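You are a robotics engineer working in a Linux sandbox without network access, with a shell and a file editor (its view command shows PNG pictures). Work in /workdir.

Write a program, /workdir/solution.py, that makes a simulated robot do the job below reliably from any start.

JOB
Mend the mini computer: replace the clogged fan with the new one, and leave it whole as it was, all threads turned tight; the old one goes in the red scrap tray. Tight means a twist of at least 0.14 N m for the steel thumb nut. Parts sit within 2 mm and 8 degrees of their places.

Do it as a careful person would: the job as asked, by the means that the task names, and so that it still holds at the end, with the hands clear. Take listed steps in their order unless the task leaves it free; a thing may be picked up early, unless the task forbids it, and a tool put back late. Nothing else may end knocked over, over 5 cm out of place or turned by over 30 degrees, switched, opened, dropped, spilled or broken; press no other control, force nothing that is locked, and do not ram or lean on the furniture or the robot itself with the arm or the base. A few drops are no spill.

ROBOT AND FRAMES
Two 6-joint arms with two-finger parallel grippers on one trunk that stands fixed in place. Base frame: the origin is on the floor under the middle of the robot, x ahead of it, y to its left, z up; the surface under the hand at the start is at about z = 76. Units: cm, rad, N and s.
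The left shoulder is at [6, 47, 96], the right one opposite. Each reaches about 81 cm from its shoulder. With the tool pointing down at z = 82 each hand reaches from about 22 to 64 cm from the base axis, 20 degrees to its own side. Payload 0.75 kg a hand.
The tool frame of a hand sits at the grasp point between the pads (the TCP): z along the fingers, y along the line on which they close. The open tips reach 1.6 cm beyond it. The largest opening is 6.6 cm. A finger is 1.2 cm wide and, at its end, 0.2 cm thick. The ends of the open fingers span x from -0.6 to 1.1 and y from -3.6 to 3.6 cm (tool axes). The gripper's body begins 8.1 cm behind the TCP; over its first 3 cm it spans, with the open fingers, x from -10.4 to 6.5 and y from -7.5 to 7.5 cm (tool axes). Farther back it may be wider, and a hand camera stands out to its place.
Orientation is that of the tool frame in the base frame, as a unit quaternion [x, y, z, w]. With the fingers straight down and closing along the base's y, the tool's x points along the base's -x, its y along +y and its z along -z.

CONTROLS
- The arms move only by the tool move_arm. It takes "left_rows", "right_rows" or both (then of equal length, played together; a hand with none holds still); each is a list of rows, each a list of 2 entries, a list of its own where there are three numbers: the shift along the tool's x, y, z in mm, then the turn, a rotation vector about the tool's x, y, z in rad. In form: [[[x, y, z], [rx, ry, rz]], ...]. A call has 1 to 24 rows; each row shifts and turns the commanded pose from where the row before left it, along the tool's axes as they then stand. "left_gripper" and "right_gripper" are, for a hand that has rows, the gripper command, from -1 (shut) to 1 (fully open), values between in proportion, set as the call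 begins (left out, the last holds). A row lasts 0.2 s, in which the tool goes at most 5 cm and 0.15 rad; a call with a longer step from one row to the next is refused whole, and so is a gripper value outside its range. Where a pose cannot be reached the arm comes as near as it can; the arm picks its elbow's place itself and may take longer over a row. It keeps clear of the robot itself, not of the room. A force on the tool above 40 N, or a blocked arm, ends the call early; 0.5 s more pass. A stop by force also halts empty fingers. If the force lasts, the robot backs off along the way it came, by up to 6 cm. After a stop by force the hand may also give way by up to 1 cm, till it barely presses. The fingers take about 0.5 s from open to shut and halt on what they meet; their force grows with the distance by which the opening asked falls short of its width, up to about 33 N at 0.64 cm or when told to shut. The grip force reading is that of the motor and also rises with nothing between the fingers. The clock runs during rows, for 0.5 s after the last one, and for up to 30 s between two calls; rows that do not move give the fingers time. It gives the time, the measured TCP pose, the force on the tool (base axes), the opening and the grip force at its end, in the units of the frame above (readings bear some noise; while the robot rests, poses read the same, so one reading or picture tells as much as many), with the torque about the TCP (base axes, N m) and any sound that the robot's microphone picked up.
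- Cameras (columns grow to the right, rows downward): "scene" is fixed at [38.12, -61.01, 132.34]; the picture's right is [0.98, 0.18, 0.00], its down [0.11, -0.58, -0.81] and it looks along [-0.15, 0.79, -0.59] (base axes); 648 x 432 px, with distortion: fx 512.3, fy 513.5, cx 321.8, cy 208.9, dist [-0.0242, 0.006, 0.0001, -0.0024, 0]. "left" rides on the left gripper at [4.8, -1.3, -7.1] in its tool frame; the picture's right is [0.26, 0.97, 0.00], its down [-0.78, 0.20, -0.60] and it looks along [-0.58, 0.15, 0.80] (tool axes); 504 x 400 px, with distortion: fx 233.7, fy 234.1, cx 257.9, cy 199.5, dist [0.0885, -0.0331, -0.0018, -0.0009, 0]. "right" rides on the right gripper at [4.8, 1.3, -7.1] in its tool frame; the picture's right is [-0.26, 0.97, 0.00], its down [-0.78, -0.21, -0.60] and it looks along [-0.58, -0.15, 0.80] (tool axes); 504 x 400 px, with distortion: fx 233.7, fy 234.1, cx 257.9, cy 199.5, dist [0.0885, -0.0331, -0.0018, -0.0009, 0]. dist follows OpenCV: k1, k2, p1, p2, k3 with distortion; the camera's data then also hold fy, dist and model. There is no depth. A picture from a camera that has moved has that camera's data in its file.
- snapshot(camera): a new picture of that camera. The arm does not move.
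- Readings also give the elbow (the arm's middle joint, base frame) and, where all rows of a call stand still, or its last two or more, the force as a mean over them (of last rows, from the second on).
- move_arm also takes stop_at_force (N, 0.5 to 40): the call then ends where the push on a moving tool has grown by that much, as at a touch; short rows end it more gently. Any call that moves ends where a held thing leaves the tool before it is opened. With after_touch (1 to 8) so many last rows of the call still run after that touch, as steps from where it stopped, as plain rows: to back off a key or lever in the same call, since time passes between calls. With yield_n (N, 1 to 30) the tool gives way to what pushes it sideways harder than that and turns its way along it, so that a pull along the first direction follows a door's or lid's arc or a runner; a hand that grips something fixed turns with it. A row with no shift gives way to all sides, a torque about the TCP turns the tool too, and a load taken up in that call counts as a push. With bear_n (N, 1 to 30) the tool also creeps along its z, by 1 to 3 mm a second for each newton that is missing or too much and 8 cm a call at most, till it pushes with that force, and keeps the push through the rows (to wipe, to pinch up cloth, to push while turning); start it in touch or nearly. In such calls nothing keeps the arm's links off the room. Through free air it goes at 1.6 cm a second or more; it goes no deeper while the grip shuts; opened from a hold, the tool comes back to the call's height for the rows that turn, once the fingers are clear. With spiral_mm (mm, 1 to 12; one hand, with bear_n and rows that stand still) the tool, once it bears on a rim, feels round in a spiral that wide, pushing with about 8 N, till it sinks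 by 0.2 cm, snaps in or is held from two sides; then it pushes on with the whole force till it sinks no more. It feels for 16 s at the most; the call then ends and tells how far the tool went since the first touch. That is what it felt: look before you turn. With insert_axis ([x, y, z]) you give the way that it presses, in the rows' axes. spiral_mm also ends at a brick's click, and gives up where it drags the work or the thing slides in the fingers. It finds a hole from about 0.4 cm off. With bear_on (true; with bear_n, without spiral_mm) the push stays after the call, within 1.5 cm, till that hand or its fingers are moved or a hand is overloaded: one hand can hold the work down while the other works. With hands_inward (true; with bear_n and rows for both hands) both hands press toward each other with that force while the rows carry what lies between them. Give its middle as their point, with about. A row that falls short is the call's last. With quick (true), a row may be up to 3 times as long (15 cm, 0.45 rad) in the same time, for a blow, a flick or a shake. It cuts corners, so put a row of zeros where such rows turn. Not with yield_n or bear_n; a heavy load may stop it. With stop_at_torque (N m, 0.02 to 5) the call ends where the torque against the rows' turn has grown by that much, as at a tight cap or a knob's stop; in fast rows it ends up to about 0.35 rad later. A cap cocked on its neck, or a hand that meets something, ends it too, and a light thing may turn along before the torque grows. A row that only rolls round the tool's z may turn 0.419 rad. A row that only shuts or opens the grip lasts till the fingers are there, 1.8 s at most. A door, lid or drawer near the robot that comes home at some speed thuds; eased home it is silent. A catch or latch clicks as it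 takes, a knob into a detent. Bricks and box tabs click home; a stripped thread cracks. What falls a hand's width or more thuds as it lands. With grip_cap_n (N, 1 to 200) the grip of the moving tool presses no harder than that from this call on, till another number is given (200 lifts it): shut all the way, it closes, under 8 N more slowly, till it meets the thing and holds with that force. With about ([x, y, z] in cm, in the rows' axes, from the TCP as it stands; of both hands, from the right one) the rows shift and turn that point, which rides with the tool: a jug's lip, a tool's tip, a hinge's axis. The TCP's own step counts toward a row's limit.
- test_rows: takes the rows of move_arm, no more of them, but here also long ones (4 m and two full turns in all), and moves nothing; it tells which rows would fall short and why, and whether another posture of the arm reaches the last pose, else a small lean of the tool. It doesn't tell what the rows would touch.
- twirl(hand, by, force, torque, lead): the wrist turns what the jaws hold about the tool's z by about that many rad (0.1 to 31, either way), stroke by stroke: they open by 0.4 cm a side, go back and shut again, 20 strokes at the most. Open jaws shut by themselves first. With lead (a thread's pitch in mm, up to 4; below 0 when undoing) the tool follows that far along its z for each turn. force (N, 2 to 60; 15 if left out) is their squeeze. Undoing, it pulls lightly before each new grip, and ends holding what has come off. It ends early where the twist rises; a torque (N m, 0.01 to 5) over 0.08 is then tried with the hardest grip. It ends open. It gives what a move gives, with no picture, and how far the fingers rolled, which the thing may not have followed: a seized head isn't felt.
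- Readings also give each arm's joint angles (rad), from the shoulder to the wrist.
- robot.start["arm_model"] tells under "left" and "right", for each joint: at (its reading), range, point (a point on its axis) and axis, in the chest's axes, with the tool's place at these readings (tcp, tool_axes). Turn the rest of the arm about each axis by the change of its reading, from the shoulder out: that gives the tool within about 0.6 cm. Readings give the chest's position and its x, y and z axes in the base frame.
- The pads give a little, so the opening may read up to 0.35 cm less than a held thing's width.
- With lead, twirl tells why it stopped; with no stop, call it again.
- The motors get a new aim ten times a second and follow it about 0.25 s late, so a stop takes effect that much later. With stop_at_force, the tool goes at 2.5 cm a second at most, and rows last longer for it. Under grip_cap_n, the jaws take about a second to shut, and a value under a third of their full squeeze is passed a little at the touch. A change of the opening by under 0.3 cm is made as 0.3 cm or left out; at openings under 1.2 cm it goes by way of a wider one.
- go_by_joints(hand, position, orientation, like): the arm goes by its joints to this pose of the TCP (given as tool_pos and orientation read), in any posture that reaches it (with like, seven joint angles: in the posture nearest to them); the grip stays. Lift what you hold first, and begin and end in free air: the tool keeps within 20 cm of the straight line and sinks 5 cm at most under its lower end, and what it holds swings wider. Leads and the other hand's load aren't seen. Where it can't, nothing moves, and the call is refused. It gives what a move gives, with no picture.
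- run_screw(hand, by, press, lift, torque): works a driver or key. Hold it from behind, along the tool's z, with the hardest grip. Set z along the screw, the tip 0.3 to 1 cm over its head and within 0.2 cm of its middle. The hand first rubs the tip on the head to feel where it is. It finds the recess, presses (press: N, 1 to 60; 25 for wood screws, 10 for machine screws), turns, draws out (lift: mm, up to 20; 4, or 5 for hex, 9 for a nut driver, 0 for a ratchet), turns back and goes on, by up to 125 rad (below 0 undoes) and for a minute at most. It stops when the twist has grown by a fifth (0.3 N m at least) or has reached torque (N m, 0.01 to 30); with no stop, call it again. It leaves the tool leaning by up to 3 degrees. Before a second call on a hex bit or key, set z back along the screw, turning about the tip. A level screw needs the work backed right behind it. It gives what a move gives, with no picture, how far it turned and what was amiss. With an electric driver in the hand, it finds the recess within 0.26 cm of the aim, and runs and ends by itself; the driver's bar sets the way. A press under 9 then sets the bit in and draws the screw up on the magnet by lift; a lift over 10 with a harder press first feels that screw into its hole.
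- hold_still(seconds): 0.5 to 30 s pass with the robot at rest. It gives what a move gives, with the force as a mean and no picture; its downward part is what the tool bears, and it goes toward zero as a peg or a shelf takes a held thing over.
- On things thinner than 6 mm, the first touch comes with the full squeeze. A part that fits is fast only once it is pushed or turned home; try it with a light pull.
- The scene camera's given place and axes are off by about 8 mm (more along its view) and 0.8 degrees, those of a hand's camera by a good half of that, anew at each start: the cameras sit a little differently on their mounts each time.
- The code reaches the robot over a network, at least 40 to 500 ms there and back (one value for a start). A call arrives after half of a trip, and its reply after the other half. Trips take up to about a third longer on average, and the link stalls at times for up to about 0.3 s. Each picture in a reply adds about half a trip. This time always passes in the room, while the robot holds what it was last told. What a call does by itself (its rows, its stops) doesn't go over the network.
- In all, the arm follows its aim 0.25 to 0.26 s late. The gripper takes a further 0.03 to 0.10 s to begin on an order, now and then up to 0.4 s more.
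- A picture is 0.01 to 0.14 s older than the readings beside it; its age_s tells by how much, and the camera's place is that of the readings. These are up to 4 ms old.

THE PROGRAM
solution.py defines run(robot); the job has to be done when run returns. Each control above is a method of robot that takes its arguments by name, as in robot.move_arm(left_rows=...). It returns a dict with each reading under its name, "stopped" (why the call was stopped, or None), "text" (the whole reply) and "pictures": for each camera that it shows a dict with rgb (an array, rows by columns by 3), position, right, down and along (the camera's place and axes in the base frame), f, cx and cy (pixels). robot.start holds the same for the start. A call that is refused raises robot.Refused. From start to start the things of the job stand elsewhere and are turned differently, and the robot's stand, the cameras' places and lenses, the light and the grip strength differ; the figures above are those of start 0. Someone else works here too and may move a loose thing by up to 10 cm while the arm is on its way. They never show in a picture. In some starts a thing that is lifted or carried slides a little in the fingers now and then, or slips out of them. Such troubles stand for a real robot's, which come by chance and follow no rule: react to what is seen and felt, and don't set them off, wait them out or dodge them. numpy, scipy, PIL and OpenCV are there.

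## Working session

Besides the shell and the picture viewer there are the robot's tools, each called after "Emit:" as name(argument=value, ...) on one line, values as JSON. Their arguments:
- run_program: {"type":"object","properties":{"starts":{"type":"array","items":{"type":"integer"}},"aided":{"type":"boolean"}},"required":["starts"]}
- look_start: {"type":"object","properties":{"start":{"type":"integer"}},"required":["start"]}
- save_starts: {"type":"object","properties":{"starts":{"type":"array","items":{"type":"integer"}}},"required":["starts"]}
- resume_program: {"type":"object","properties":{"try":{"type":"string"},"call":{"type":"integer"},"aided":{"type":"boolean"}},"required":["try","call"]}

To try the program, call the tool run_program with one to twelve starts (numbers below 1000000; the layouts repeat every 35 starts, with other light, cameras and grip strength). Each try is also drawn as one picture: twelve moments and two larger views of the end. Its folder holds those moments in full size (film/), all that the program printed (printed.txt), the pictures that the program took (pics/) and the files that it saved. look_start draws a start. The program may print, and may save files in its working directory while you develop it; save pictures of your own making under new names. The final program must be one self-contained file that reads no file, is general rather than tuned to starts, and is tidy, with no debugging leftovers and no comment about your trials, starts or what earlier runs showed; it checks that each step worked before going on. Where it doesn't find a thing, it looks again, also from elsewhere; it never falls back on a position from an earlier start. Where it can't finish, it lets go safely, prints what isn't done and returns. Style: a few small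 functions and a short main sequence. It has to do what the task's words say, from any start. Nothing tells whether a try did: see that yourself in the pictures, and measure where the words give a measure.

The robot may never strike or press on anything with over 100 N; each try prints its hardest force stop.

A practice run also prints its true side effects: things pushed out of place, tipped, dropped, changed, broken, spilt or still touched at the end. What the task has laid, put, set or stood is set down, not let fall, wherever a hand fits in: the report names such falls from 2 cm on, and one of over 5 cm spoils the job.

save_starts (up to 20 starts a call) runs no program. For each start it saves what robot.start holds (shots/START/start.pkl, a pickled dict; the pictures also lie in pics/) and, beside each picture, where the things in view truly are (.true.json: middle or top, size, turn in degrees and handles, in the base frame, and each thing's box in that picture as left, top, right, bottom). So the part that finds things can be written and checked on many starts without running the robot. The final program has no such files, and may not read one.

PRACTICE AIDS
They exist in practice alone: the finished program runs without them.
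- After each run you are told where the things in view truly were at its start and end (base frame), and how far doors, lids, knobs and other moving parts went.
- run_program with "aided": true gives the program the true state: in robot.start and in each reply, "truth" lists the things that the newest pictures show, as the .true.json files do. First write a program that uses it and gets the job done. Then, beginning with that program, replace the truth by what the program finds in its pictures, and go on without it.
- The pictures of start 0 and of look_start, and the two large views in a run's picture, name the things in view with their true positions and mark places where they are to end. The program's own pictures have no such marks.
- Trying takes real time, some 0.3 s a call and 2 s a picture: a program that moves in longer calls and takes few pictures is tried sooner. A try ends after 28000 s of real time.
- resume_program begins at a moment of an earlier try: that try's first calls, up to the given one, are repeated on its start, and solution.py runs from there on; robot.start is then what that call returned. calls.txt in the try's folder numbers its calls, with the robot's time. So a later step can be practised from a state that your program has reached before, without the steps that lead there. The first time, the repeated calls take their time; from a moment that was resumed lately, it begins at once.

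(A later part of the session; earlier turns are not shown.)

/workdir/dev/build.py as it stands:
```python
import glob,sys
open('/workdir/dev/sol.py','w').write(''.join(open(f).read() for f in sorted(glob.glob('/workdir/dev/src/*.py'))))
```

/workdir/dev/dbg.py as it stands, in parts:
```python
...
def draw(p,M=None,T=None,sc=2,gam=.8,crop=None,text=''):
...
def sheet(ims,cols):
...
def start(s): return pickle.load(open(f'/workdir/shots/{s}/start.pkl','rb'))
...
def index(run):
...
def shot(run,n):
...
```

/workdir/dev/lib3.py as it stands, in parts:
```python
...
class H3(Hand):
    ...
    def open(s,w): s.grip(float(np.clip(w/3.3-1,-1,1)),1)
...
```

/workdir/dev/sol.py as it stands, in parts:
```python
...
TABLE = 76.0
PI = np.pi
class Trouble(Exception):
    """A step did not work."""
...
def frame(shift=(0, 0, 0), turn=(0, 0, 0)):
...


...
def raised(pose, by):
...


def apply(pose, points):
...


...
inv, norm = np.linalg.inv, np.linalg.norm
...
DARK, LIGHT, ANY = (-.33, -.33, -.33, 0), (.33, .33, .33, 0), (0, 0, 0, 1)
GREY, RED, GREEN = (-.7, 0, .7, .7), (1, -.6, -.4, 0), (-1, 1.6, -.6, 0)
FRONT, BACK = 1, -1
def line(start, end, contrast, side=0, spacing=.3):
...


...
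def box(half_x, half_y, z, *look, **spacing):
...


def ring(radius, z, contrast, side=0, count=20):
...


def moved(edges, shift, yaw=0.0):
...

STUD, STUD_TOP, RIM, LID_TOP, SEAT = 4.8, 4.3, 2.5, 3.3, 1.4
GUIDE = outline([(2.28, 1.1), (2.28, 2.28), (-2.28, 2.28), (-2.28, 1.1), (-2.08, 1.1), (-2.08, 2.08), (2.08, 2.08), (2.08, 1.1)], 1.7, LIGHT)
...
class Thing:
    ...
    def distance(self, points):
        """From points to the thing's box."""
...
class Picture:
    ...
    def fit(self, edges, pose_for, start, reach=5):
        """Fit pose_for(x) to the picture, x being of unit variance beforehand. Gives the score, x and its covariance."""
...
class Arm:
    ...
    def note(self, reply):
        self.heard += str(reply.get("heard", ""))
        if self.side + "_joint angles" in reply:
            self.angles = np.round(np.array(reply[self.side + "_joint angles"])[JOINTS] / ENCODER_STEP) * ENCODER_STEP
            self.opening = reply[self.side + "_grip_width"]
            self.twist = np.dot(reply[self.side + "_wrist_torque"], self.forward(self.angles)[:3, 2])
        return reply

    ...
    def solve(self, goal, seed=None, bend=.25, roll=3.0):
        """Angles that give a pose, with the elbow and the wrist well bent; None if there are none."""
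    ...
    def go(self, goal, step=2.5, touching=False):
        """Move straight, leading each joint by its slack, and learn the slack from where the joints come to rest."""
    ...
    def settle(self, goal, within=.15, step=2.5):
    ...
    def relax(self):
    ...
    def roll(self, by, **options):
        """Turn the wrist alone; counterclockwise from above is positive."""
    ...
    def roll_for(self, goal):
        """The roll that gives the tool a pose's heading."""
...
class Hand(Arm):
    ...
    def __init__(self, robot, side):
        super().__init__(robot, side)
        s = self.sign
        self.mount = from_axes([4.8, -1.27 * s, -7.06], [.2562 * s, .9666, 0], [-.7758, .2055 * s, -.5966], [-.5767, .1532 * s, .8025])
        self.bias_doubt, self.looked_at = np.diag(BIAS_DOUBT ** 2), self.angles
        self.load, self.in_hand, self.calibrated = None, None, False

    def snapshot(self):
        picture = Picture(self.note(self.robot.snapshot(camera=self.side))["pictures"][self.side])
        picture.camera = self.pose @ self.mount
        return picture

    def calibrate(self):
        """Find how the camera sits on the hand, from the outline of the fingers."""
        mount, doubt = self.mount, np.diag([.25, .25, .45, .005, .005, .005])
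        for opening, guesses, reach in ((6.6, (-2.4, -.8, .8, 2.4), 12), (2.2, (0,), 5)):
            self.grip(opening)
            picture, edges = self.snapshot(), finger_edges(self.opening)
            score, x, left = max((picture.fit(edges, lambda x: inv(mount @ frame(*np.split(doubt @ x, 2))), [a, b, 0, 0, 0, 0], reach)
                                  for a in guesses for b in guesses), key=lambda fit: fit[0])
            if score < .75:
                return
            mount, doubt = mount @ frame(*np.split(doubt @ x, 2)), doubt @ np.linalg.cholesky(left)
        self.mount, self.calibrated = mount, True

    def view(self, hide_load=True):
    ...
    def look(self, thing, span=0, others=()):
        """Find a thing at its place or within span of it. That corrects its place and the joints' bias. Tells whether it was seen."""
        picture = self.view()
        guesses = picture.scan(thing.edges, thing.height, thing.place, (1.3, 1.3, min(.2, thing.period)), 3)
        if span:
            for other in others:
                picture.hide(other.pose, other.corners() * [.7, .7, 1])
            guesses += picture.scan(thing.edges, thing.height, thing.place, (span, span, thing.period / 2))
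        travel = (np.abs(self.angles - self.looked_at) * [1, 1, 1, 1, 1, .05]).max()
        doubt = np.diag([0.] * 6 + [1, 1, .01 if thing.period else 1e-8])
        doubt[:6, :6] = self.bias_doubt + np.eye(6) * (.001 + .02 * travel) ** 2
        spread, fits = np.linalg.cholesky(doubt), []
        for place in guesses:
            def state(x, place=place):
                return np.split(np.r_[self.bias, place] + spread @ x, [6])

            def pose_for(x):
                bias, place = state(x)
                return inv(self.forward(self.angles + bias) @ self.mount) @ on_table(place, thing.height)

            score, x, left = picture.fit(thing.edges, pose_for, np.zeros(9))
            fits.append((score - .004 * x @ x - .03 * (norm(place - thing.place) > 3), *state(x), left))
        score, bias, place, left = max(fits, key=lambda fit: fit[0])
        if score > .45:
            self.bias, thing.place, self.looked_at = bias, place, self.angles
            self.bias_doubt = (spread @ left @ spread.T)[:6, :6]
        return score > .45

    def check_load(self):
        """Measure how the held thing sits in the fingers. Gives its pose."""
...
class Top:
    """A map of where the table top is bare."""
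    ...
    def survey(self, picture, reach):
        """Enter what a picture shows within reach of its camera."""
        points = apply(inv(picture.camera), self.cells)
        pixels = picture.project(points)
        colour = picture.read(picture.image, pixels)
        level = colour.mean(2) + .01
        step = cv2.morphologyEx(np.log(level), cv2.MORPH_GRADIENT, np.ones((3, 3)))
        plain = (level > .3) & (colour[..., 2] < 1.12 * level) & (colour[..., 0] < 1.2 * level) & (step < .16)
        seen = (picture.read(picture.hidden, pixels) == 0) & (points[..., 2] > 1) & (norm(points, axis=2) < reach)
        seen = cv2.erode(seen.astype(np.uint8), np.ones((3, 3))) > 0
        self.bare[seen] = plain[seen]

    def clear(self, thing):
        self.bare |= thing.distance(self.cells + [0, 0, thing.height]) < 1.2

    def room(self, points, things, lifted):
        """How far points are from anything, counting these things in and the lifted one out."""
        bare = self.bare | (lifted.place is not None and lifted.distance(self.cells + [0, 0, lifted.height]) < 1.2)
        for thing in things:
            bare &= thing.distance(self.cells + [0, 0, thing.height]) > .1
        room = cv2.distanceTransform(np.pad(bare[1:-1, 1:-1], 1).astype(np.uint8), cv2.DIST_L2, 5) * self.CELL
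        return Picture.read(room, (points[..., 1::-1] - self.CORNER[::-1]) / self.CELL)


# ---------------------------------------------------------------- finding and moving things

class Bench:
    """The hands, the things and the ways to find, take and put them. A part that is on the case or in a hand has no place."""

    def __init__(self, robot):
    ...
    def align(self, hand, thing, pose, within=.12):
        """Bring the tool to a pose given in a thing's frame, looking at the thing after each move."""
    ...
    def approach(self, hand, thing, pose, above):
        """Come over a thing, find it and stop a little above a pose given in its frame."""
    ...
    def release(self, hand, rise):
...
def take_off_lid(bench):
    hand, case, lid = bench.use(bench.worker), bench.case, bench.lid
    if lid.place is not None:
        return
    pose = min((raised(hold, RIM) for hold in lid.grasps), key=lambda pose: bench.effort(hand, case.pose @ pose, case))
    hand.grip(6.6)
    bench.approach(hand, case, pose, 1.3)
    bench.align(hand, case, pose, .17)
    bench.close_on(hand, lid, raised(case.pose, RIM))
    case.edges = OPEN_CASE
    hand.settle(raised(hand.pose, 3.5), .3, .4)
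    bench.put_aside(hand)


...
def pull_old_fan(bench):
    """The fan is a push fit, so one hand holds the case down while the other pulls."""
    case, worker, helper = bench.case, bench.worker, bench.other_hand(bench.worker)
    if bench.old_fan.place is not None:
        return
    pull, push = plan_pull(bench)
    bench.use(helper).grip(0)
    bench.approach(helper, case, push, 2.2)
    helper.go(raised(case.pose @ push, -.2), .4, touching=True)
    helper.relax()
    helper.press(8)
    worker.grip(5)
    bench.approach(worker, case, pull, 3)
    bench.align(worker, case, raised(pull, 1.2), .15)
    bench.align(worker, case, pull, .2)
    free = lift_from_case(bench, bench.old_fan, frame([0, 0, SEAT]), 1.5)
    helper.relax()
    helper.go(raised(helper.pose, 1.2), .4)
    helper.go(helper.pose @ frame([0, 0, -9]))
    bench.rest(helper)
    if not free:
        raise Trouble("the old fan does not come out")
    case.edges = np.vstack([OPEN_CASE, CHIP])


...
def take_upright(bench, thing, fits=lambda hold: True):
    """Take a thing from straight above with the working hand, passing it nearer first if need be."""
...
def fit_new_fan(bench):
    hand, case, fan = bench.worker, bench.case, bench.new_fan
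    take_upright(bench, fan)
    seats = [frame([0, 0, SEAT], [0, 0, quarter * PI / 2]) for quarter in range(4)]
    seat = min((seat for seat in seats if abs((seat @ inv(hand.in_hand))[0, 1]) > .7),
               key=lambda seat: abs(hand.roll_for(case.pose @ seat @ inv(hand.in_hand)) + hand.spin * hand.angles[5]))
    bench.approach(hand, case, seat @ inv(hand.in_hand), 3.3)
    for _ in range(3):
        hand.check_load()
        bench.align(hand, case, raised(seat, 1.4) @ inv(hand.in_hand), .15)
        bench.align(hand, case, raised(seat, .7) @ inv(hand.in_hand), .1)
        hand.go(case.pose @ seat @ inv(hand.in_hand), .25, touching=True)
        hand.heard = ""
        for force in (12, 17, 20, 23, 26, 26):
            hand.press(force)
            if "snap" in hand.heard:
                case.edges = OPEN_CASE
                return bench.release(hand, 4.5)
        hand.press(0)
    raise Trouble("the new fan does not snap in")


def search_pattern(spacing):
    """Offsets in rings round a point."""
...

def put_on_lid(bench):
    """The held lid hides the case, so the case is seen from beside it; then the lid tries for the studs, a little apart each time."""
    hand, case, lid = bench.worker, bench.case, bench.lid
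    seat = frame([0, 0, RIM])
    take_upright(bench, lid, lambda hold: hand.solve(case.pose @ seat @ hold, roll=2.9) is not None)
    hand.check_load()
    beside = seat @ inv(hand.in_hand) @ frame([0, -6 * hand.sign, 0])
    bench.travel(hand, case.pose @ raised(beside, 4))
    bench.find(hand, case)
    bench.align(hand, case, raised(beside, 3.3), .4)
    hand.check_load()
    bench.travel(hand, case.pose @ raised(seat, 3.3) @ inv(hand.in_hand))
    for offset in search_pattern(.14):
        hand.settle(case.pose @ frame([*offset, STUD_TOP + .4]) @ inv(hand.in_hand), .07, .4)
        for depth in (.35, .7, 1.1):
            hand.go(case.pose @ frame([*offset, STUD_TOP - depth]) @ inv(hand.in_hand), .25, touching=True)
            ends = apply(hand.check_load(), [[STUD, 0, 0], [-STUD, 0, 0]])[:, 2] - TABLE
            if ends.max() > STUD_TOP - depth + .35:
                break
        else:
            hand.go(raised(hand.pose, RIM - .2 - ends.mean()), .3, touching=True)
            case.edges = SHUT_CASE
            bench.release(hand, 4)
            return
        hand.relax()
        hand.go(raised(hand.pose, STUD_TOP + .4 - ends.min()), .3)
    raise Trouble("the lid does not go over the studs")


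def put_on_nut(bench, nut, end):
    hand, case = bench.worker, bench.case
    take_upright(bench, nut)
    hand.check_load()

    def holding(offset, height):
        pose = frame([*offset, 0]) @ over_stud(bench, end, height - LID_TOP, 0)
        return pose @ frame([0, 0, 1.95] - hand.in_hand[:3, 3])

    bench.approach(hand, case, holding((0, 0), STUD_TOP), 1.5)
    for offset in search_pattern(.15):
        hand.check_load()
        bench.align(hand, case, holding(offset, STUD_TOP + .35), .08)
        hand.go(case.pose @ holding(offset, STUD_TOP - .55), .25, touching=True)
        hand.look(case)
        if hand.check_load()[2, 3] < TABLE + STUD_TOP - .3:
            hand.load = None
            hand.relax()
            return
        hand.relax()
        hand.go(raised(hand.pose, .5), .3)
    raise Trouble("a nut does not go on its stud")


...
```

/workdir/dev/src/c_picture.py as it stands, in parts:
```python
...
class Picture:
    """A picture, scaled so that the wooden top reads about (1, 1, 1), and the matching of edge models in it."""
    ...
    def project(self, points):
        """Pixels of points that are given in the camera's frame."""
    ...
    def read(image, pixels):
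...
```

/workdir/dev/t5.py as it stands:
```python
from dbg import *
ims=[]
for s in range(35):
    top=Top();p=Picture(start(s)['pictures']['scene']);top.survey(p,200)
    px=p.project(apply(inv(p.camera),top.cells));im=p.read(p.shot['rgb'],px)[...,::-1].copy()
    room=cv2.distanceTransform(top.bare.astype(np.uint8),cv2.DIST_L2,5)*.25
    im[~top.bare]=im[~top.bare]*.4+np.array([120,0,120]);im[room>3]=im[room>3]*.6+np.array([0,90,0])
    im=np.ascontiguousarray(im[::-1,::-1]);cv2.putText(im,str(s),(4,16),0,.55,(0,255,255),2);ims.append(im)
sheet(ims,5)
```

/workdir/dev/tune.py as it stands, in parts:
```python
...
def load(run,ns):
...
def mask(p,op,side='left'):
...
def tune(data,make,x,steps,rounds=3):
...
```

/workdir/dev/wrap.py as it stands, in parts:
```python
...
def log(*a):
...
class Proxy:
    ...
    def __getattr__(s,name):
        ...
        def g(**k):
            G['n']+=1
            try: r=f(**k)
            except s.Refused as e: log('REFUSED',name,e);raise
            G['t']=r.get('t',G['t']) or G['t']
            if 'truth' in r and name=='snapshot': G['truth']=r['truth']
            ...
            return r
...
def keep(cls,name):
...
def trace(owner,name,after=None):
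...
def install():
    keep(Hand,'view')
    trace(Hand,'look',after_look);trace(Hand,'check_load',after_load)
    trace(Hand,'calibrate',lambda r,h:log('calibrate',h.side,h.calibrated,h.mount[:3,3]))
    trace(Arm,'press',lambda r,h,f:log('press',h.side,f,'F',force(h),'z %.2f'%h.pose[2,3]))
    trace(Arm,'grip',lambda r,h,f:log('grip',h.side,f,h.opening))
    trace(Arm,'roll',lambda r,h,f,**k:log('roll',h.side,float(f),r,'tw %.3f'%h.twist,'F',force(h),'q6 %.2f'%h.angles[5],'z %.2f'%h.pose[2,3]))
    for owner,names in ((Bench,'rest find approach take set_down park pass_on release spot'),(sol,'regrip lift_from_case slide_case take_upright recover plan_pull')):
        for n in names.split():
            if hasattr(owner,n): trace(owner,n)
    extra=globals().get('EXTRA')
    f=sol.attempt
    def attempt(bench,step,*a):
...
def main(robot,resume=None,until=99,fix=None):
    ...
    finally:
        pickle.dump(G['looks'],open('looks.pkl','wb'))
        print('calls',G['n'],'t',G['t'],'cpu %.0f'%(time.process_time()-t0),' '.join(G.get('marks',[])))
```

View /workdir/dev/o.png

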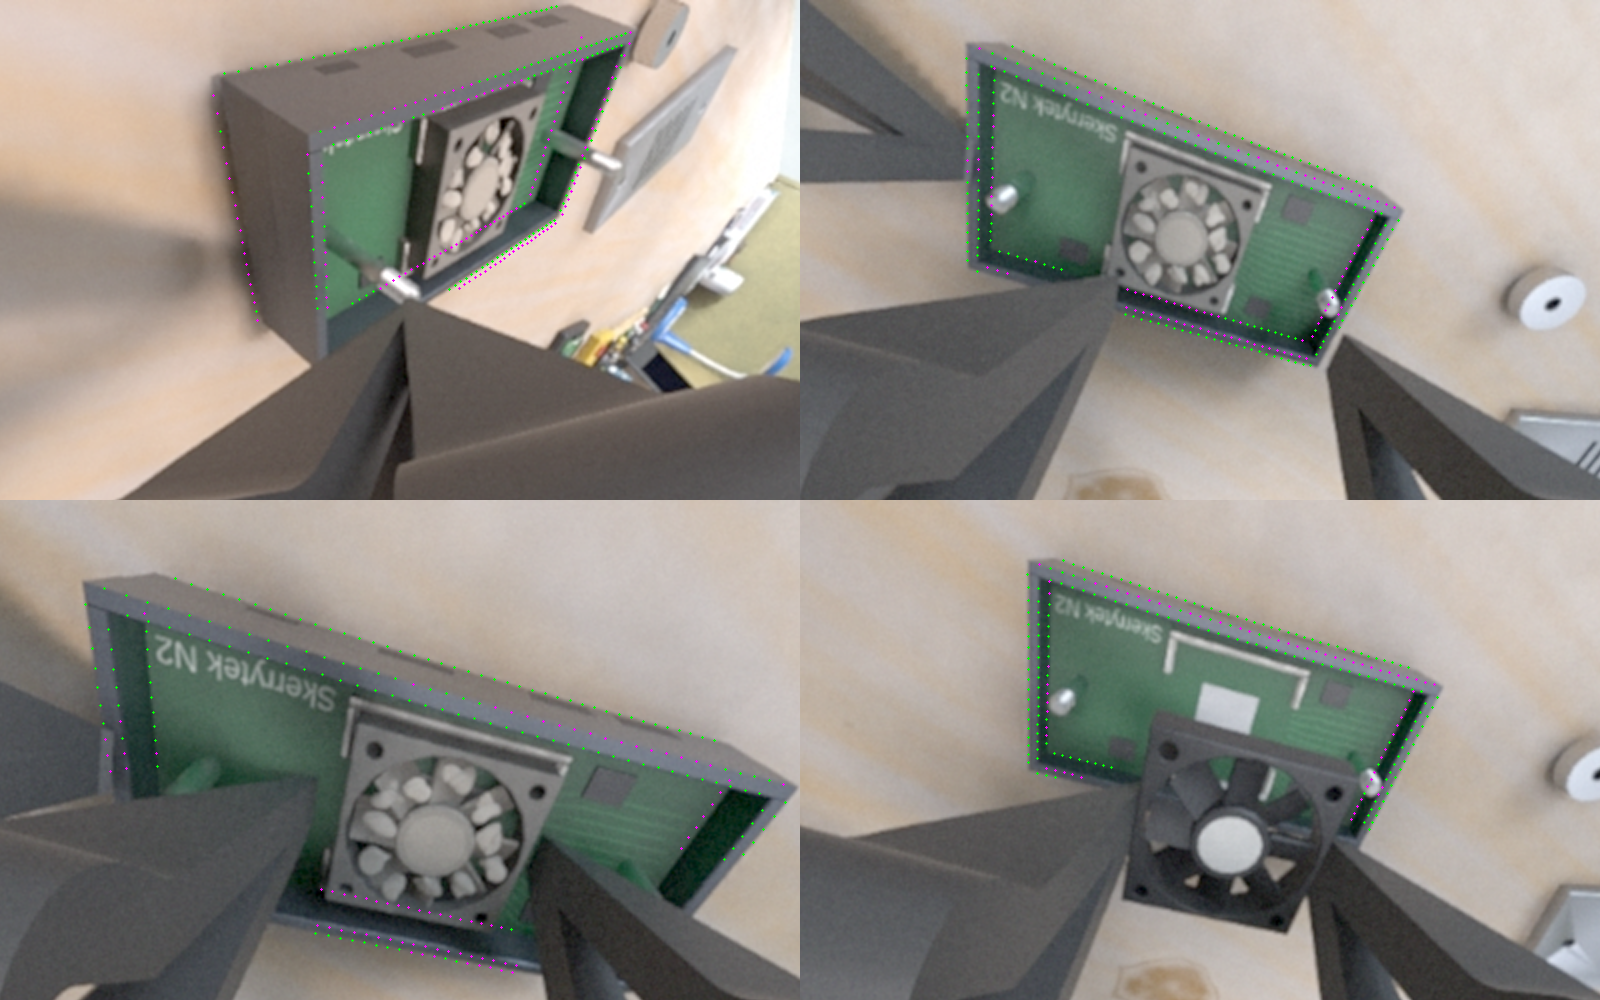

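```bash
cd /workdir/dev; cat > t9.py <<'E'
from tune import *
np.set_printoptions(precision=3)
run='031_start0'
data=load(run,[313,316,325,327,333,336,338,340,475,477,480,484,488])
for d in data: mask(d[1],0 if d[0]<330 else 5 if d[0]<400 else 3.9,'right' if d[0]<330 else 'left')
def make(ix,iy,g1,g2,gz):
    G=np.vstack([line([2.2,g1,gz],[-2.2,g1,gz],LIGHT,FRONT,.2),line([-2,g2,gz],[2,g2,gz],LIGHT,BACK,.2)])
    return dict(back=box(6.1,2.9,2.5,GREY,BACK),foot=box(6.1,2.9,0,GREY,FRONT),inner=box(ix,iy,2.5,DARK,BACK),innerf=box(ix,iy,2.5,ANY,FRONT),g=np.vstack([G,moved(G,[0,0,0],PI)]))
x=tune(data,make,[5.84,2.65,2.28,2.08,1.7],[.02,.02,.03,.03,.05],2)
ims=[]
def show(data,M,k): ims.extend(draw(p,M,T,4,.6,crop=50) for n,p,T in data[:k])
print('old fan')
data=load(run,[368,379,381,383,413,422,428,430,439,441,443,456]);
for d in data: mask(d[1],5,'left' if d[0]<420 else 'right')
def make(h,r,hub,hz): return dict(back=box(2,2,h,GREY,BACK),front=box(2,2,h,ANY,FRONT),foot=box(2,2,0,GREY,FRONT),ring=ring(r,h,DARK),hub=ring(hub,hz,LIGHT),holes=np.vstack([moved(ring(.17,h,DARK,0,6),[a,b,0]) for a in (-1.6,1.6) for b in (-1.6,1.6)]))
x=tune(data,make,[1,1.85,.65,1],[.02,.02,.04,.04],2);show(data[2::2],np.vstack(list(make(*x).values())),4)
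print('new fan')
data=load(run,[462,465,467,469,478]);
for d in data: mask(d[1],5.5 if d[0]<470 else 3.9)
def make(h,r,hub,hz): return dict(back=box(2,2,h,DARK,BACK),front=box(2,2,h,ANY,FRONT),foot=box(2,2,0,DARK,FRONT),ring=ring(r,h,DARK),hub=ring(hub,hz,LIGHT))
x=tune(data,make,[1,1.85,.65,1],[.02,.02,.03,.04],2);show(data[1:],np.vstack(list(make(*x).values())),4)
print('nut')
data=load(run,[153,159,274,280]);
for d in data: mask(d[1],2.9 if d[0] in (159,280) else 1.9)
def make(h,r,hole): return dict(back=ring(r,h,ANY,BACK,32),backg=ring(r,h,GREY,BACK,32),front=ring(r,h,ANY,FRONT,32),foot=ring(r,0,GREY,FRONT,32),hole=ring(hole,h,ANY,0,10))
x=tune(data,make,[1.3,1.05,.25],[.03,.015,.02],2);show(data,np.vstack(list(make(*x).values())),4)
sheet(ims,4)
E
python t9.py
```

```text
[5.82 2.65 2.25 2.11 1.7 ] 1995.1153285953148
[5.82 2.65 2.25 2.11 1.7 ] 1998.3793618664433
back hit 0.54 n 573; foot hit 0.80 n 546; inner hit 0.60 n 558; innerf hit 0.78 n 531; g hit 0.84 n 508; 
old fan
[1.   1.87 0.81 0.96] 1139.461803307654
[1.   1.87 0.81 0.96] 1139.4766663455862
back hit 0.75 n 519; front hit 0.93 n 104; foot hit 0.59 n 104; ring hit 0.75 n 240; hub hit 0.66 n 240; holes hit 0.64 n 288; 
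new fan
[1.   1.87 0.65 1.04] 359.2610510766642
[1.01  1.87  0.665 1.02 ] 373.55724496039295
back hit 0.85 n 159; front hit 0.30 n 78; foot hit 0.49 n 78; ring hit 0.61 n 94; hub hit 0.98 n 100; 
nut
[1.3  1.05 0.27] 169.34193102187277
[1.3  1.05 0.27] 169.2838698604677
back hit 0.93 n 51; backg hit 0.94 n 51; front hit 0.62 n 42; foot hit 0.15 n 48; hole hit 0.91 n 40; 
```

View /workdir/dev/o.png

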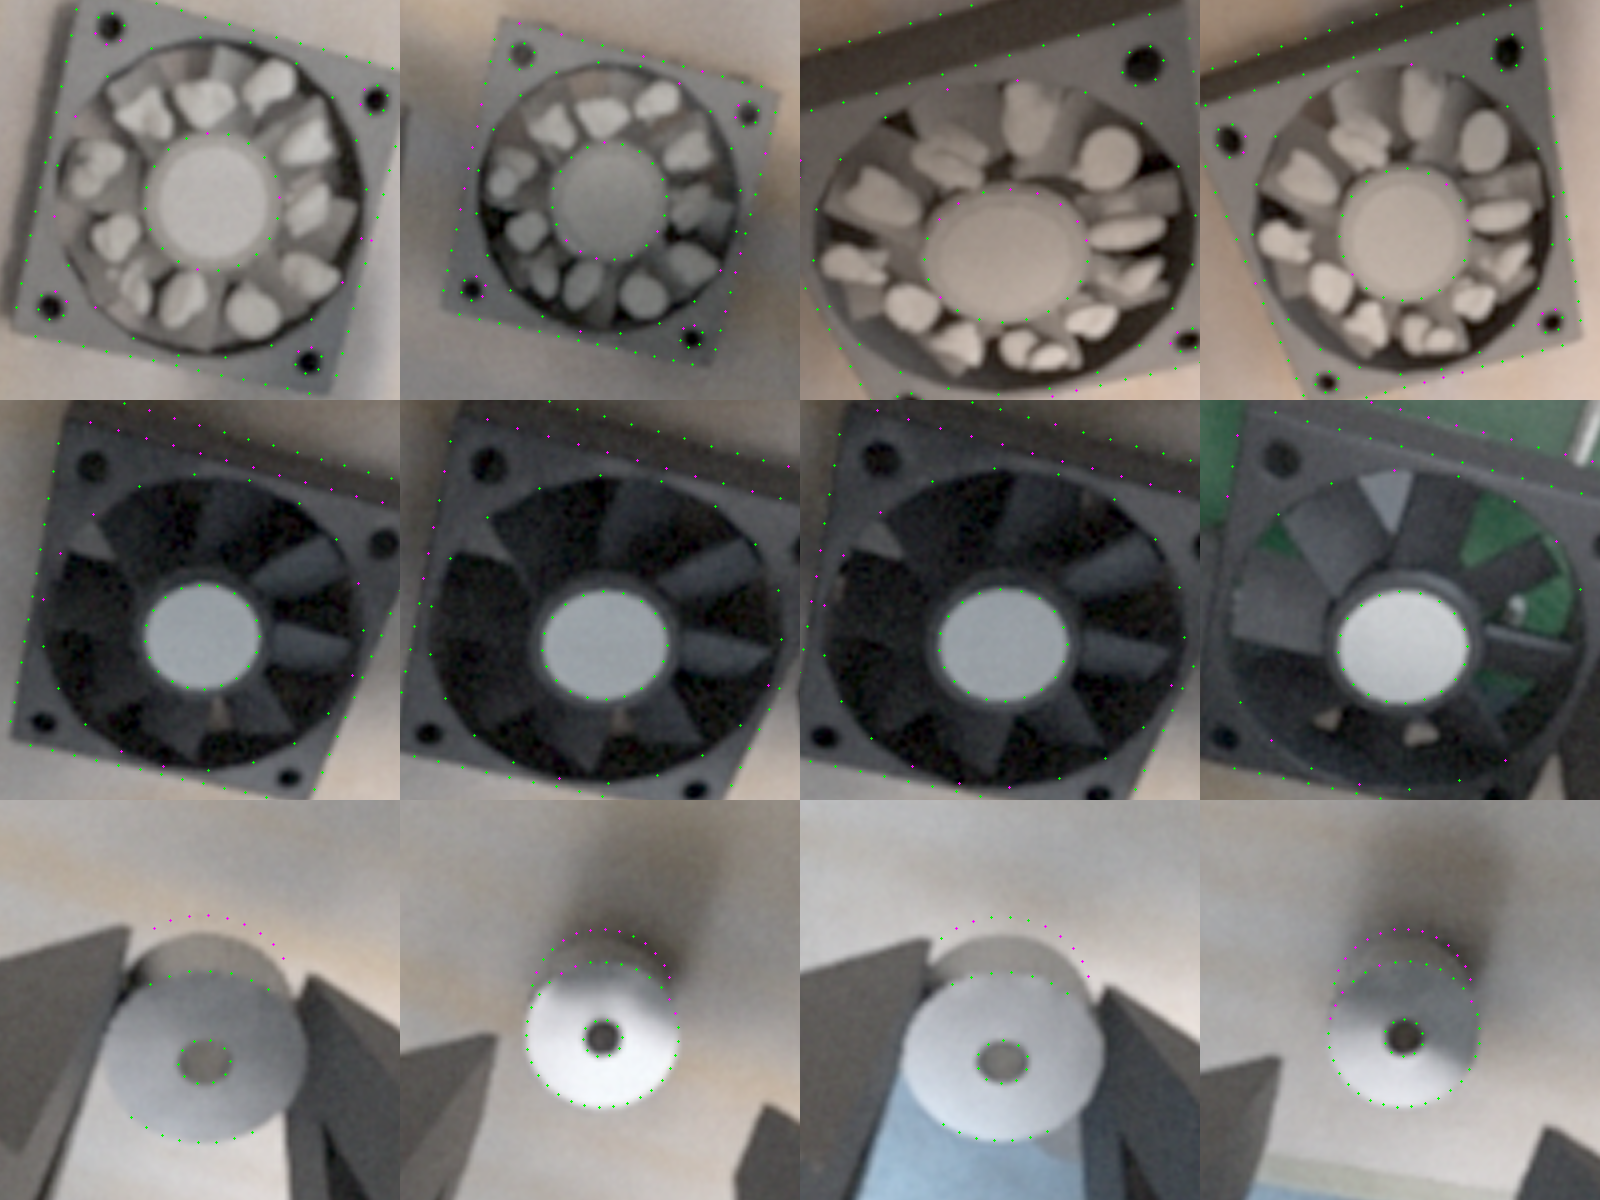

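```bash
cd /workdir/dev; cat > t9.py <<'E'
from tune import *
np.set_printoptions(precision=3)
run='031_start0'
data=load(run,[153,159,274,280]);
for d in data: mask(d[1],2.9 if d[0] in (159,280) else 1.9)
def make(f,r,hole): return dict(backg=ring(r,1.3,GREY,BACK,32),front=ring(r,1.3,ANY,FRONT,32),foot=ring(r,f,ANY,FRONT,32),hole=ring(hole,1.3,ANY,0,10))
x=tune(data,make,[.3,1.05,.27],[.05,0,.01],3)
data=load(run,[302,308,503,505,507,509]);
for d in data: mask(d[1],5.8 if d[0] in (302,509) else 6.6)
def make(h,sx,sy,pitch,hole): return dict(back=box(6.1,2.9,h,GREY,BACK),front=box(6.1,2.9,h,ANY,FRONT),foot=box(6.1,2.9,0,GREY,FRONT),slots=np.vstack([moved(box(sx,sy,h,DARK,spacing=.5),[x*pitch,0,0]) for x in np.arange(-3.5,4)]),holes=np.vstack([moved(ring(hole,h,ANY,0,10),[x,0,0]) for x in (-4.8,4.8)]))
x=tune(data,make,[.8,.12,1.9,.6,.37],[.02,.005,.02,.003,.02],2)
E
python t9.py; cat > t10.py <<'E'
from dbg import *
run='031_start5'
d,ix=index(run);b,n=pickle.load(open(d+'/ck/2.pkl','rb'))
os.system("grep -n 'park\|PRINT' %s/log.txt"%d);print([k for k in ix if k>135])
E
python t10.py
```

```text
[0.45 1.05 0.27] 143.3384543598675
[0.45 1.05 0.27] 143.45541895165775
[0.45  1.05  0.263] 143.28070271367858
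backg hit 0.94 n 51; front hit 0.61 n 42; foot hit 0.67 n 45; hole hit 0.90 n 40; 
[0.8   0.105 1.9   0.603 0.29 ] 1390.4007919098112
[0.8   0.105 1.9   0.604 0.29 ] 1390.7598834235087
back hit 0.83 n 531; front hit 0.00 n 0; foot hit 0.00 n 0; slots hit 0.97 n 864; holes hit 0.64 n 120; 
128: 152  230.0 park  left 
129: 170  261.3 PRINT take_off_nut: there is no room for the nut
131: 170  261.3   park  left 
132: 185  283.4 PRINT Not done: take off nut, take off nut, take off lid, pull old fan, scrap old fan, fit new fan, put on lid, put on nut, tighten nut, put on nut, tighten nut, put case back
[185, 180, 175, 173, 170, 168, 163, 159, 152, 147, 138, 136]/workdir/dev/t10.py:4: SyntaxWarning: invalid escape sequence '\|'
  os.system("grep -n 'park\|PRINT' %s/log.txt"%d);print([k for k in ix if k>135])
```

```bash
cd /workdir/dev; cat > t10.py <<'E'
from dbg import *
ims=[]
for run,ns in (('031_start5',(159,163)),('031_start10',(158,163)),('031_start0',(143,148))):
    d,ix=index(run);b,n=pickle.load(open(d+'/ck/2.pkl','rb'));h=b.hands[0];h.opening=1.9
    for n in ns:
        n=min(ix,key=lambda k:abs(k-n));h.snapshot=lambda:Picture(shot(run,n));p=h.view()
        t=Top();t.bare[:]=True;t.survey(p,24)
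        px=p.project(apply(inv(p.camera),t.cells[~t.bare]));im=draw(p,sc=1,text=str(n))
        for u in px: cv2.circle(im,tuple(int(a) for a in u),1,(255,0,255),-1)
        ims.append(im[:320])
sheet(ims,3)
E
python t10.py
```

```text
(no output)
```

View /workdir/dev/o.png

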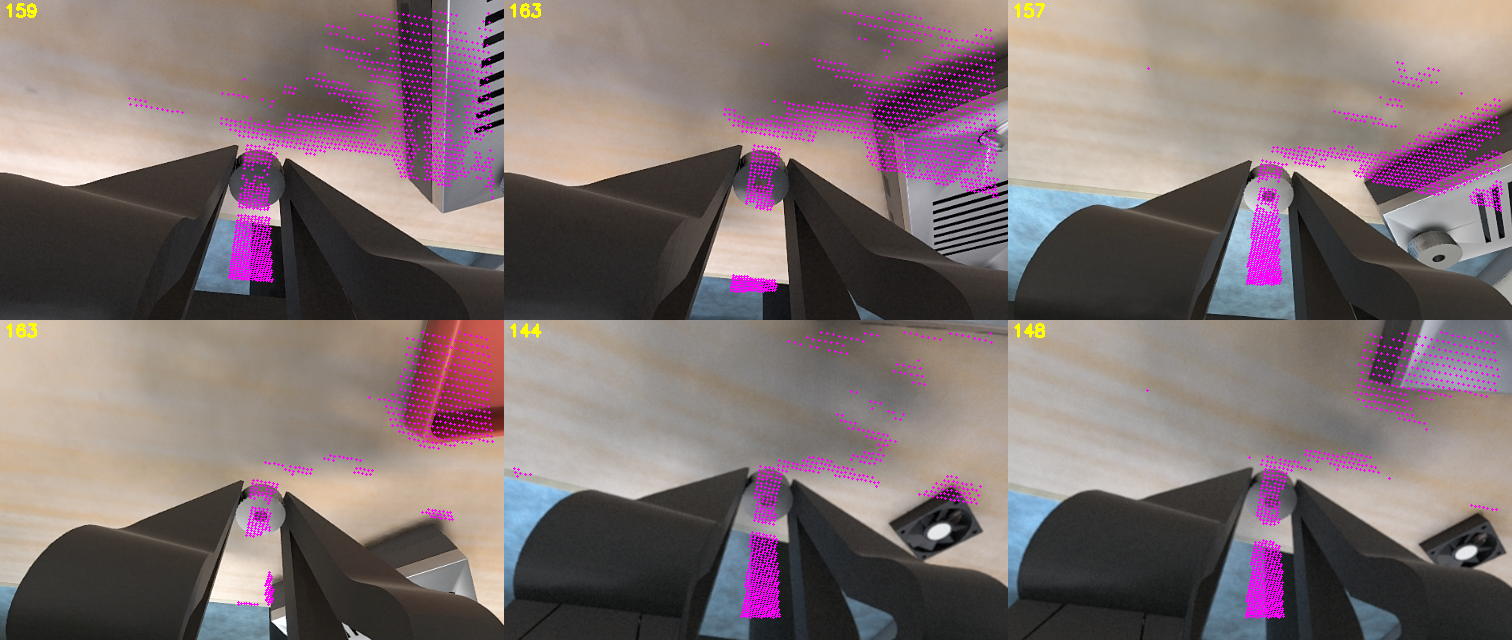

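```bash
cd /workdir/dev; cat > ed.py <<'E'
def sub(f,a,b,n=1):
    f='/workdir/dev/src/'+[x for x in __import__('os').listdir('/workdir/dev/src') if x.startswith(f)][0];s=open(f).read()
    assert s.count(a)>=1,('missing',a)
    assert n==0 or s.count(a)==n,('count',s.count(a),a)
    open(f,'w').write(s.replace(a,b))
def cut(f,a,b,new):
    f='/workdir/dev/src/'+[x for x in __import__('os').listdir('/workdir/dev/src') if x.startswith(f)][0];s=open(f).read()
    i=s.index(a);j=s.index(b,i+1) if b else len(s);open(f,'w').write(s[:i]+new+s[j:])
E
python - <<'E'
from ed import *
cut('b','GUIDE = ','TRAY = ','''GUIDE = np.vstack([line([2.2, 2.25, 1.7], [-2.2, 2.25, 1.7], LIGHT, FRONT, .2), line([-2, 2.11, 1.7], [2, 2.11, 1.7], LIGHT, BACK, .2)])
LID_FACE = np.vstack([box(6.1, 2.9, .8, GREY, BACK), box(6.1, 2.9, .8, ANY, FRONT)]
                     + [moved(box(.105, 1.9, .8, DARK, spacing=.5), [x, 0, 0]) for x in np.arange(-3.5, 4) * .604])
LID = np.vstack([LID_FACE, box(6.1, 2.9, 0, GREY, FRONT)])
SHUT_CASE = np.vstack([moved(LID_FACE, [0, 0, RIM]), box(6.1, 2.9, 0, GREY, FRONT)])
OPEN_CASE = np.vstack([box(6.1, 2.9, RIM, GREY, BACK), box(6.1, 2.9, 0, GREY, FRONT), box(5.83, 2.65, RIM, DARK, BACK),
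                       box(5.83, 2.65, RIM, ANY, FRONT), GUIDE, moved(GUIDE, [0, 0, 0], PI)])
CHIP = box(1, 1, SEAT, LIGHT, spacing=.15)
NEW_FAN = np.vstack([box(2, 2, 1, DARK, BACK), box(2, 2, 0, DARK, FRONT), ring(.66, 1.02, LIGHT)])
OLD_FAN = np.vstack([box(2, 2, 1, GREY, BACK), box(2, 2, 1, ANY, FRONT), box(2, 2, 0, GREY, FRONT), ring(1.87, 1, DARK), ring(.81, .96, LIGHT)])
NUT = np.vstack([ring(1.05, 1.3, GREY, BACK, 32), ring(1.05, 1.3, ANY, FRONT, 32), ring(1.05, .45, ANY, FRONT, 32), ring(.265, 1.3, ANY, 0, 10)])
''')
sub('b',"GREY, RED, GREEN = (-.7, 0, .7, .7), (1, -.6, -.4, 0), (-1, 1.6, -.6, 0)","GREY, RED = (-.7, 0, .7, .7), (1, -.6, -.4, 0)")
cut('f','        colour = picture.read','        seen = (picture','''        red, _, blue = picture.image.transpose(2, 0, 1)
        level = picture.image.mean(2) + .01
        step = cv2.morphologyEx(np.log(level), cv2.MORPH_GRADIENT, np.ones((3, 3)))
        plain = ((level > .22) & (blue < 1.12 * level) & (red < 1.2 * level) & (step < .14)).astype(np.uint8)
        plain = picture.read(cv2.erode(plain, np.ones((3, 3))), pixels) > 0
''')
sub('d','''            self.opening = reply[''','''            self.reported = frame(reply[self.side + "_tool_pos"], Rotation.from_quat(reply[self.side + "_orientation"]).as_rotvec())
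            self.opening = reply[''')
cut('e','    def snapshot','    def calibrate','''    def snapshot(self):
        """A picture that belongs to the last readings: it is taken again if the arm has crept since."""
        for _ in range(4):
            shot = self.note(self.robot.snapshot(camera=self.side))["pictures"][self.side]
            if norm(apply(self.reported, self.eye) - shot["position"]) < .06:
                break
            self.note(self.robot.hold_still(seconds=.5))
        picture = Picture(shot)
        picture.camera = self.pose @ self.mount
        return picture

''')
sub('e','''        self.bias_doubt, self.looked_at = np.diag''','''        self.eye = apply(inv(self.reported), robot.start["pictures"][side]["position"])
        self.bias_doubt, self.looked_at = np.diag''')
sub('e',"(.001 + .02 * travel)","(.003 + .02 * travel)")
sub('e',"        for place in guesses:\n            def state","        for place, reach in itertools.product([thing.place, *guesses], (4, 9)):\n            def state")
sub('e',"picture.fit(thing.edges, pose_for, np.zeros(9))","picture.fit(thing.edges, pose_for, np.zeros(9), reach)")
cut('h','def put_on_lid','def put_on_nut','''def put_on_lid(bench):
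    """The held lid hides the case, so it is lined up crosswise and rolled back; then it tries for the studs, a little apart each time."""
    hand, case, lid = bench.worker, bench.case, bench.lid
    take_upright(bench, lid, lambda hold: hand.solve(case.pose @ raised(hold, RIM), roll=2.9) is not None)

    def holding(offset, height):
        return frame([*offset, height]) @ inv(hand.in_hand)

    turn = -1.25 * np.sign(hand.spin * hand.solve(case.pose @ holding((0, 0), RIM))[5])
    across = frame(turn=[0, 0, -turn])
    bench.approach(hand, case, holding((0, 0), STUD_TOP) @ across, 1.5)
    for offset in search_pattern(.14):
        hand.check_load()
        bench.align(hand, case, holding(offset, STUD_TOP + .6) @ across, .08)
        hand.roll(hand.roll_for(case.pose @ holding(offset, STUD_TOP + .6)))
        for depth in (-.1, .4, .9):
            hand.go(case.pose @ holding(offset, STUD_TOP - depth), .25, touching=True)
            ends = apply(hand.check_load(), [[STUD, 0, 0], [-STUD, 0, 0]])[:, 2] - TABLE
            if ends.max() > STUD_TOP - depth + .45:
                break
        else:
            hand.go(raised(hand.pose, RIM - .2 - ends.mean()), .3, touching=True)
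            case.edges = SHUT_CASE
            return bench.release(hand, 4)
        hand.relax()
        hand.settle(raised(hand.pose, STUD_TOP + .6 - ends.min()), .2, .3)
        hand.roll(turn)
    raise Trouble("the lid does not go over the studs")


''')
sub('h',"    case.edges = np.vstack([OPEN_CASE, CHIP])\n","")
sub('h',"                case.edges = OPEN_CASE\n                return bench.release","                return bench.release")
s=open('wrap.py').read()
s=s.replace("    keep(Hand,'view')\n","""    keep(Hand,'view')
    def record(name):
        f=getattr(Hand,name)
        def g(h,*a,**k):
            import copy
            r,h.robot=h.robot,None;st=copy.deepcopy((h,a));h.robot=r
            out=f(h,*a,**k);st[0].angles=h.angles.copy();G.setdefault('calls',[]).append((G['n'],name,*st));return out
        setattr(Hand,name,g)
    record('look');record('check_load');record('left_behind')
    trace(Hand,'left_behind',lambda r,*a:log('left_behind',r))
""").replace("pickle.dump(G['looks'],open('looks.pkl','wb'))","pickle.dump(G['looks'],open('looks.pkl','wb'));pickle.dump(G.get('calls'),open('calls.pkl','wb'))")
s=s.replace("            G['t']=r.get","            if name=='hold_still': log('hold',k)\n            G['t']=r.get")
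open('wrap.py','w').write(s)
E
python build.py; python t10.py; python t5.py 2>&1 | tail -3
```

```text
(no output)
```

```bash
cd /workdir/dev; cat t5.py; python t10.py
```

```text
from dbg import *
ims=[]
for s in range(35):
    top=Top();p=Picture(start(s)['pictures']['scene']);top.survey(p,200)
    px=p.project(apply(inv(p.camera),top.cells));im=p.read(p.shot['rgb'],px)[...,::-1].copy()
    room=cv2.distanceTransform(top.bare.astype(np.uint8),cv2.DIST_L2,5)*.25
    im[~top.bare]=im[~top.bare]*.4+np.array([120,0,120]);im[room>3]=im[room>3]*.6+np.array([0,90,0])
    im=np.ascontiguousarray(im[::-1,::-1]);cv2.putText(im,str(s),(4,16),0,.55,(0,255,255),2);ims.append(im)
sheet(ims,5)
```

View /workdir/dev/o.png

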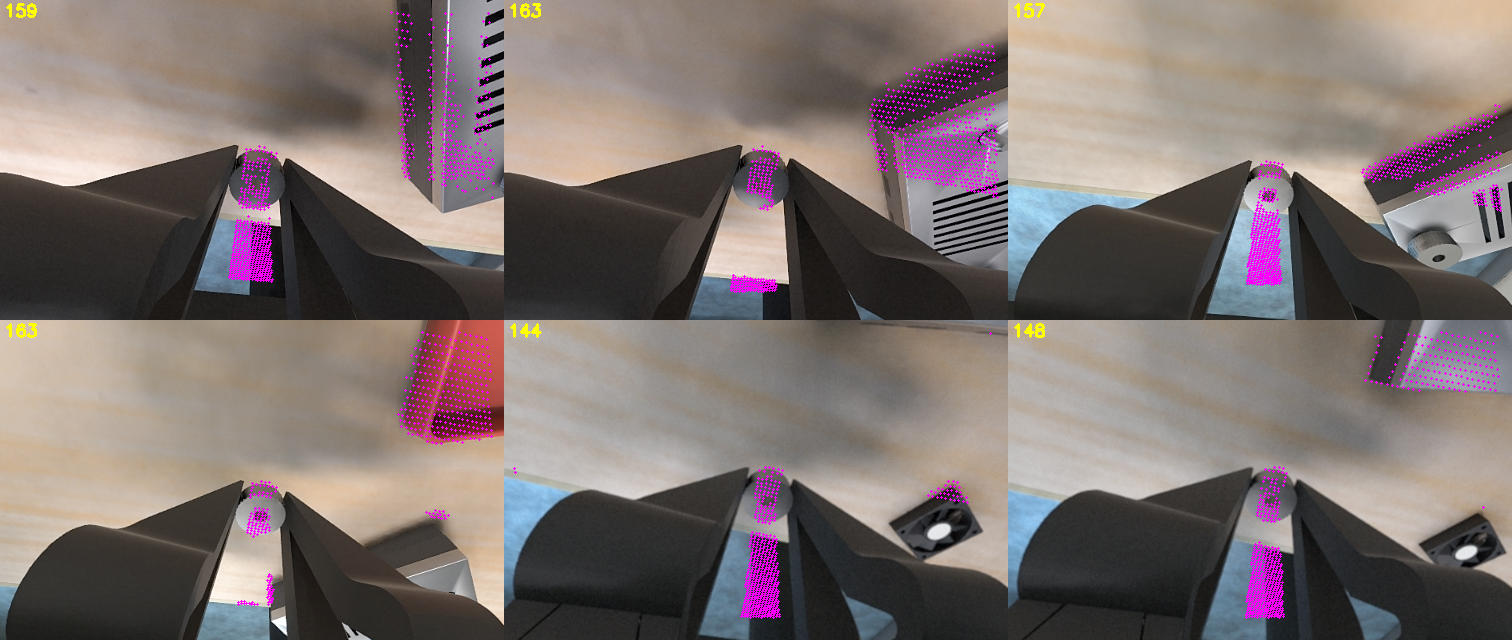

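```bash
cd /workdir/dev; python t5.py; python -c "
import cv2;im=cv2.imread('o.png');cv2.imwrite('o.png',cv2.resize(im,None,fx=.8,fy=.8,interpolation=cv2.INTER_AREA))"
```

```text
(no output)
```

View /workdir/dev/o.png

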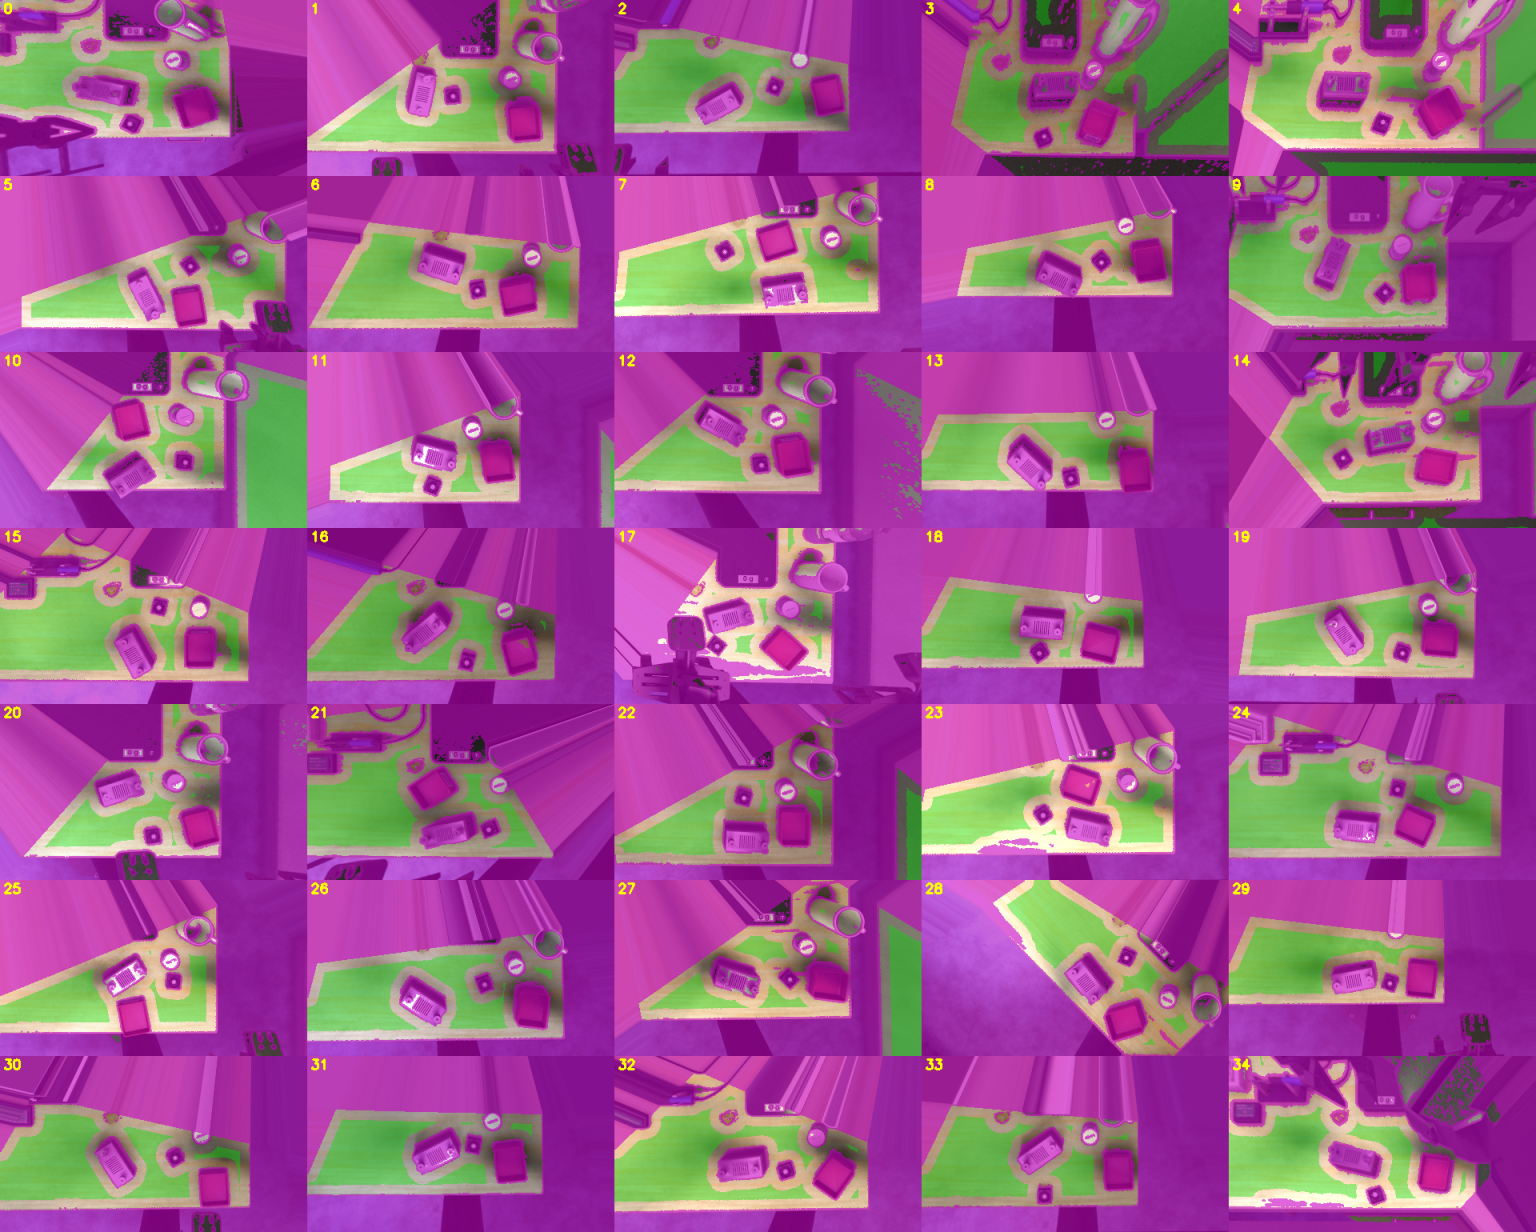

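```bash
cd /workdir/dev; python - <<'E'
from ed import *
sub('f',"plain = ((level > .22) & (blue < 1.12 * level) & (red < 1.2 * level) & (step < .14)).astype(np.uint8)",
"wooden = (blue < 1.12 * level) & (red < 1.2 * level) | (picture.shot[\"rgb\"][..., 0] > 245)\n        plain = (wooden & (level > .22) & (step < .14)).astype(np.uint8)")
cut('f','    def room(','\n\n\n' if 0 else None,'''    def room(self, points, things, lifted):
        """How far points are from anything or the top's edge, counting these things in and the lifted one out."""
        bare = self.bare | (lifted.place is not None and self.distance(lifted) < 1.2)
        beside = np.zeros_like(bare)
        for thing in things:
            bare &= self.distance(thing) > .1
            beside |= self.distance(thing) < 4
        parts = cv2.connectedComponents(np.pad(bare[1:-1, 1:-1], 1).astype(np.uint8), connectivity=4)[1]
        top = parts == np.bincount(parts[beside & (parts > 0)], minlength=2)[1:].argmax() + 1
        room = cv2.distanceTransform(top.astype(np.uint8), cv2.DIST_L2, 5) * self.CELL
        return Picture.read(room, (points[..., 1::-1] - self.CORNER[::-1]) / self.CELL)


''')
sub('f',"""    def clear(self, thing):
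        self.bare |= thing.distance(self.cells + [0, 0, thing.height]) < 1.2
""","""    def distance(self, thing):
        return thing.distance(self.cells + [0, 0, thing.height])

    def clear(self, thing):
        self.bare |= self.distance(thing) < 1.2
""")
E
python build.py; python -c "import wrap"
```

```text
(no output)
```

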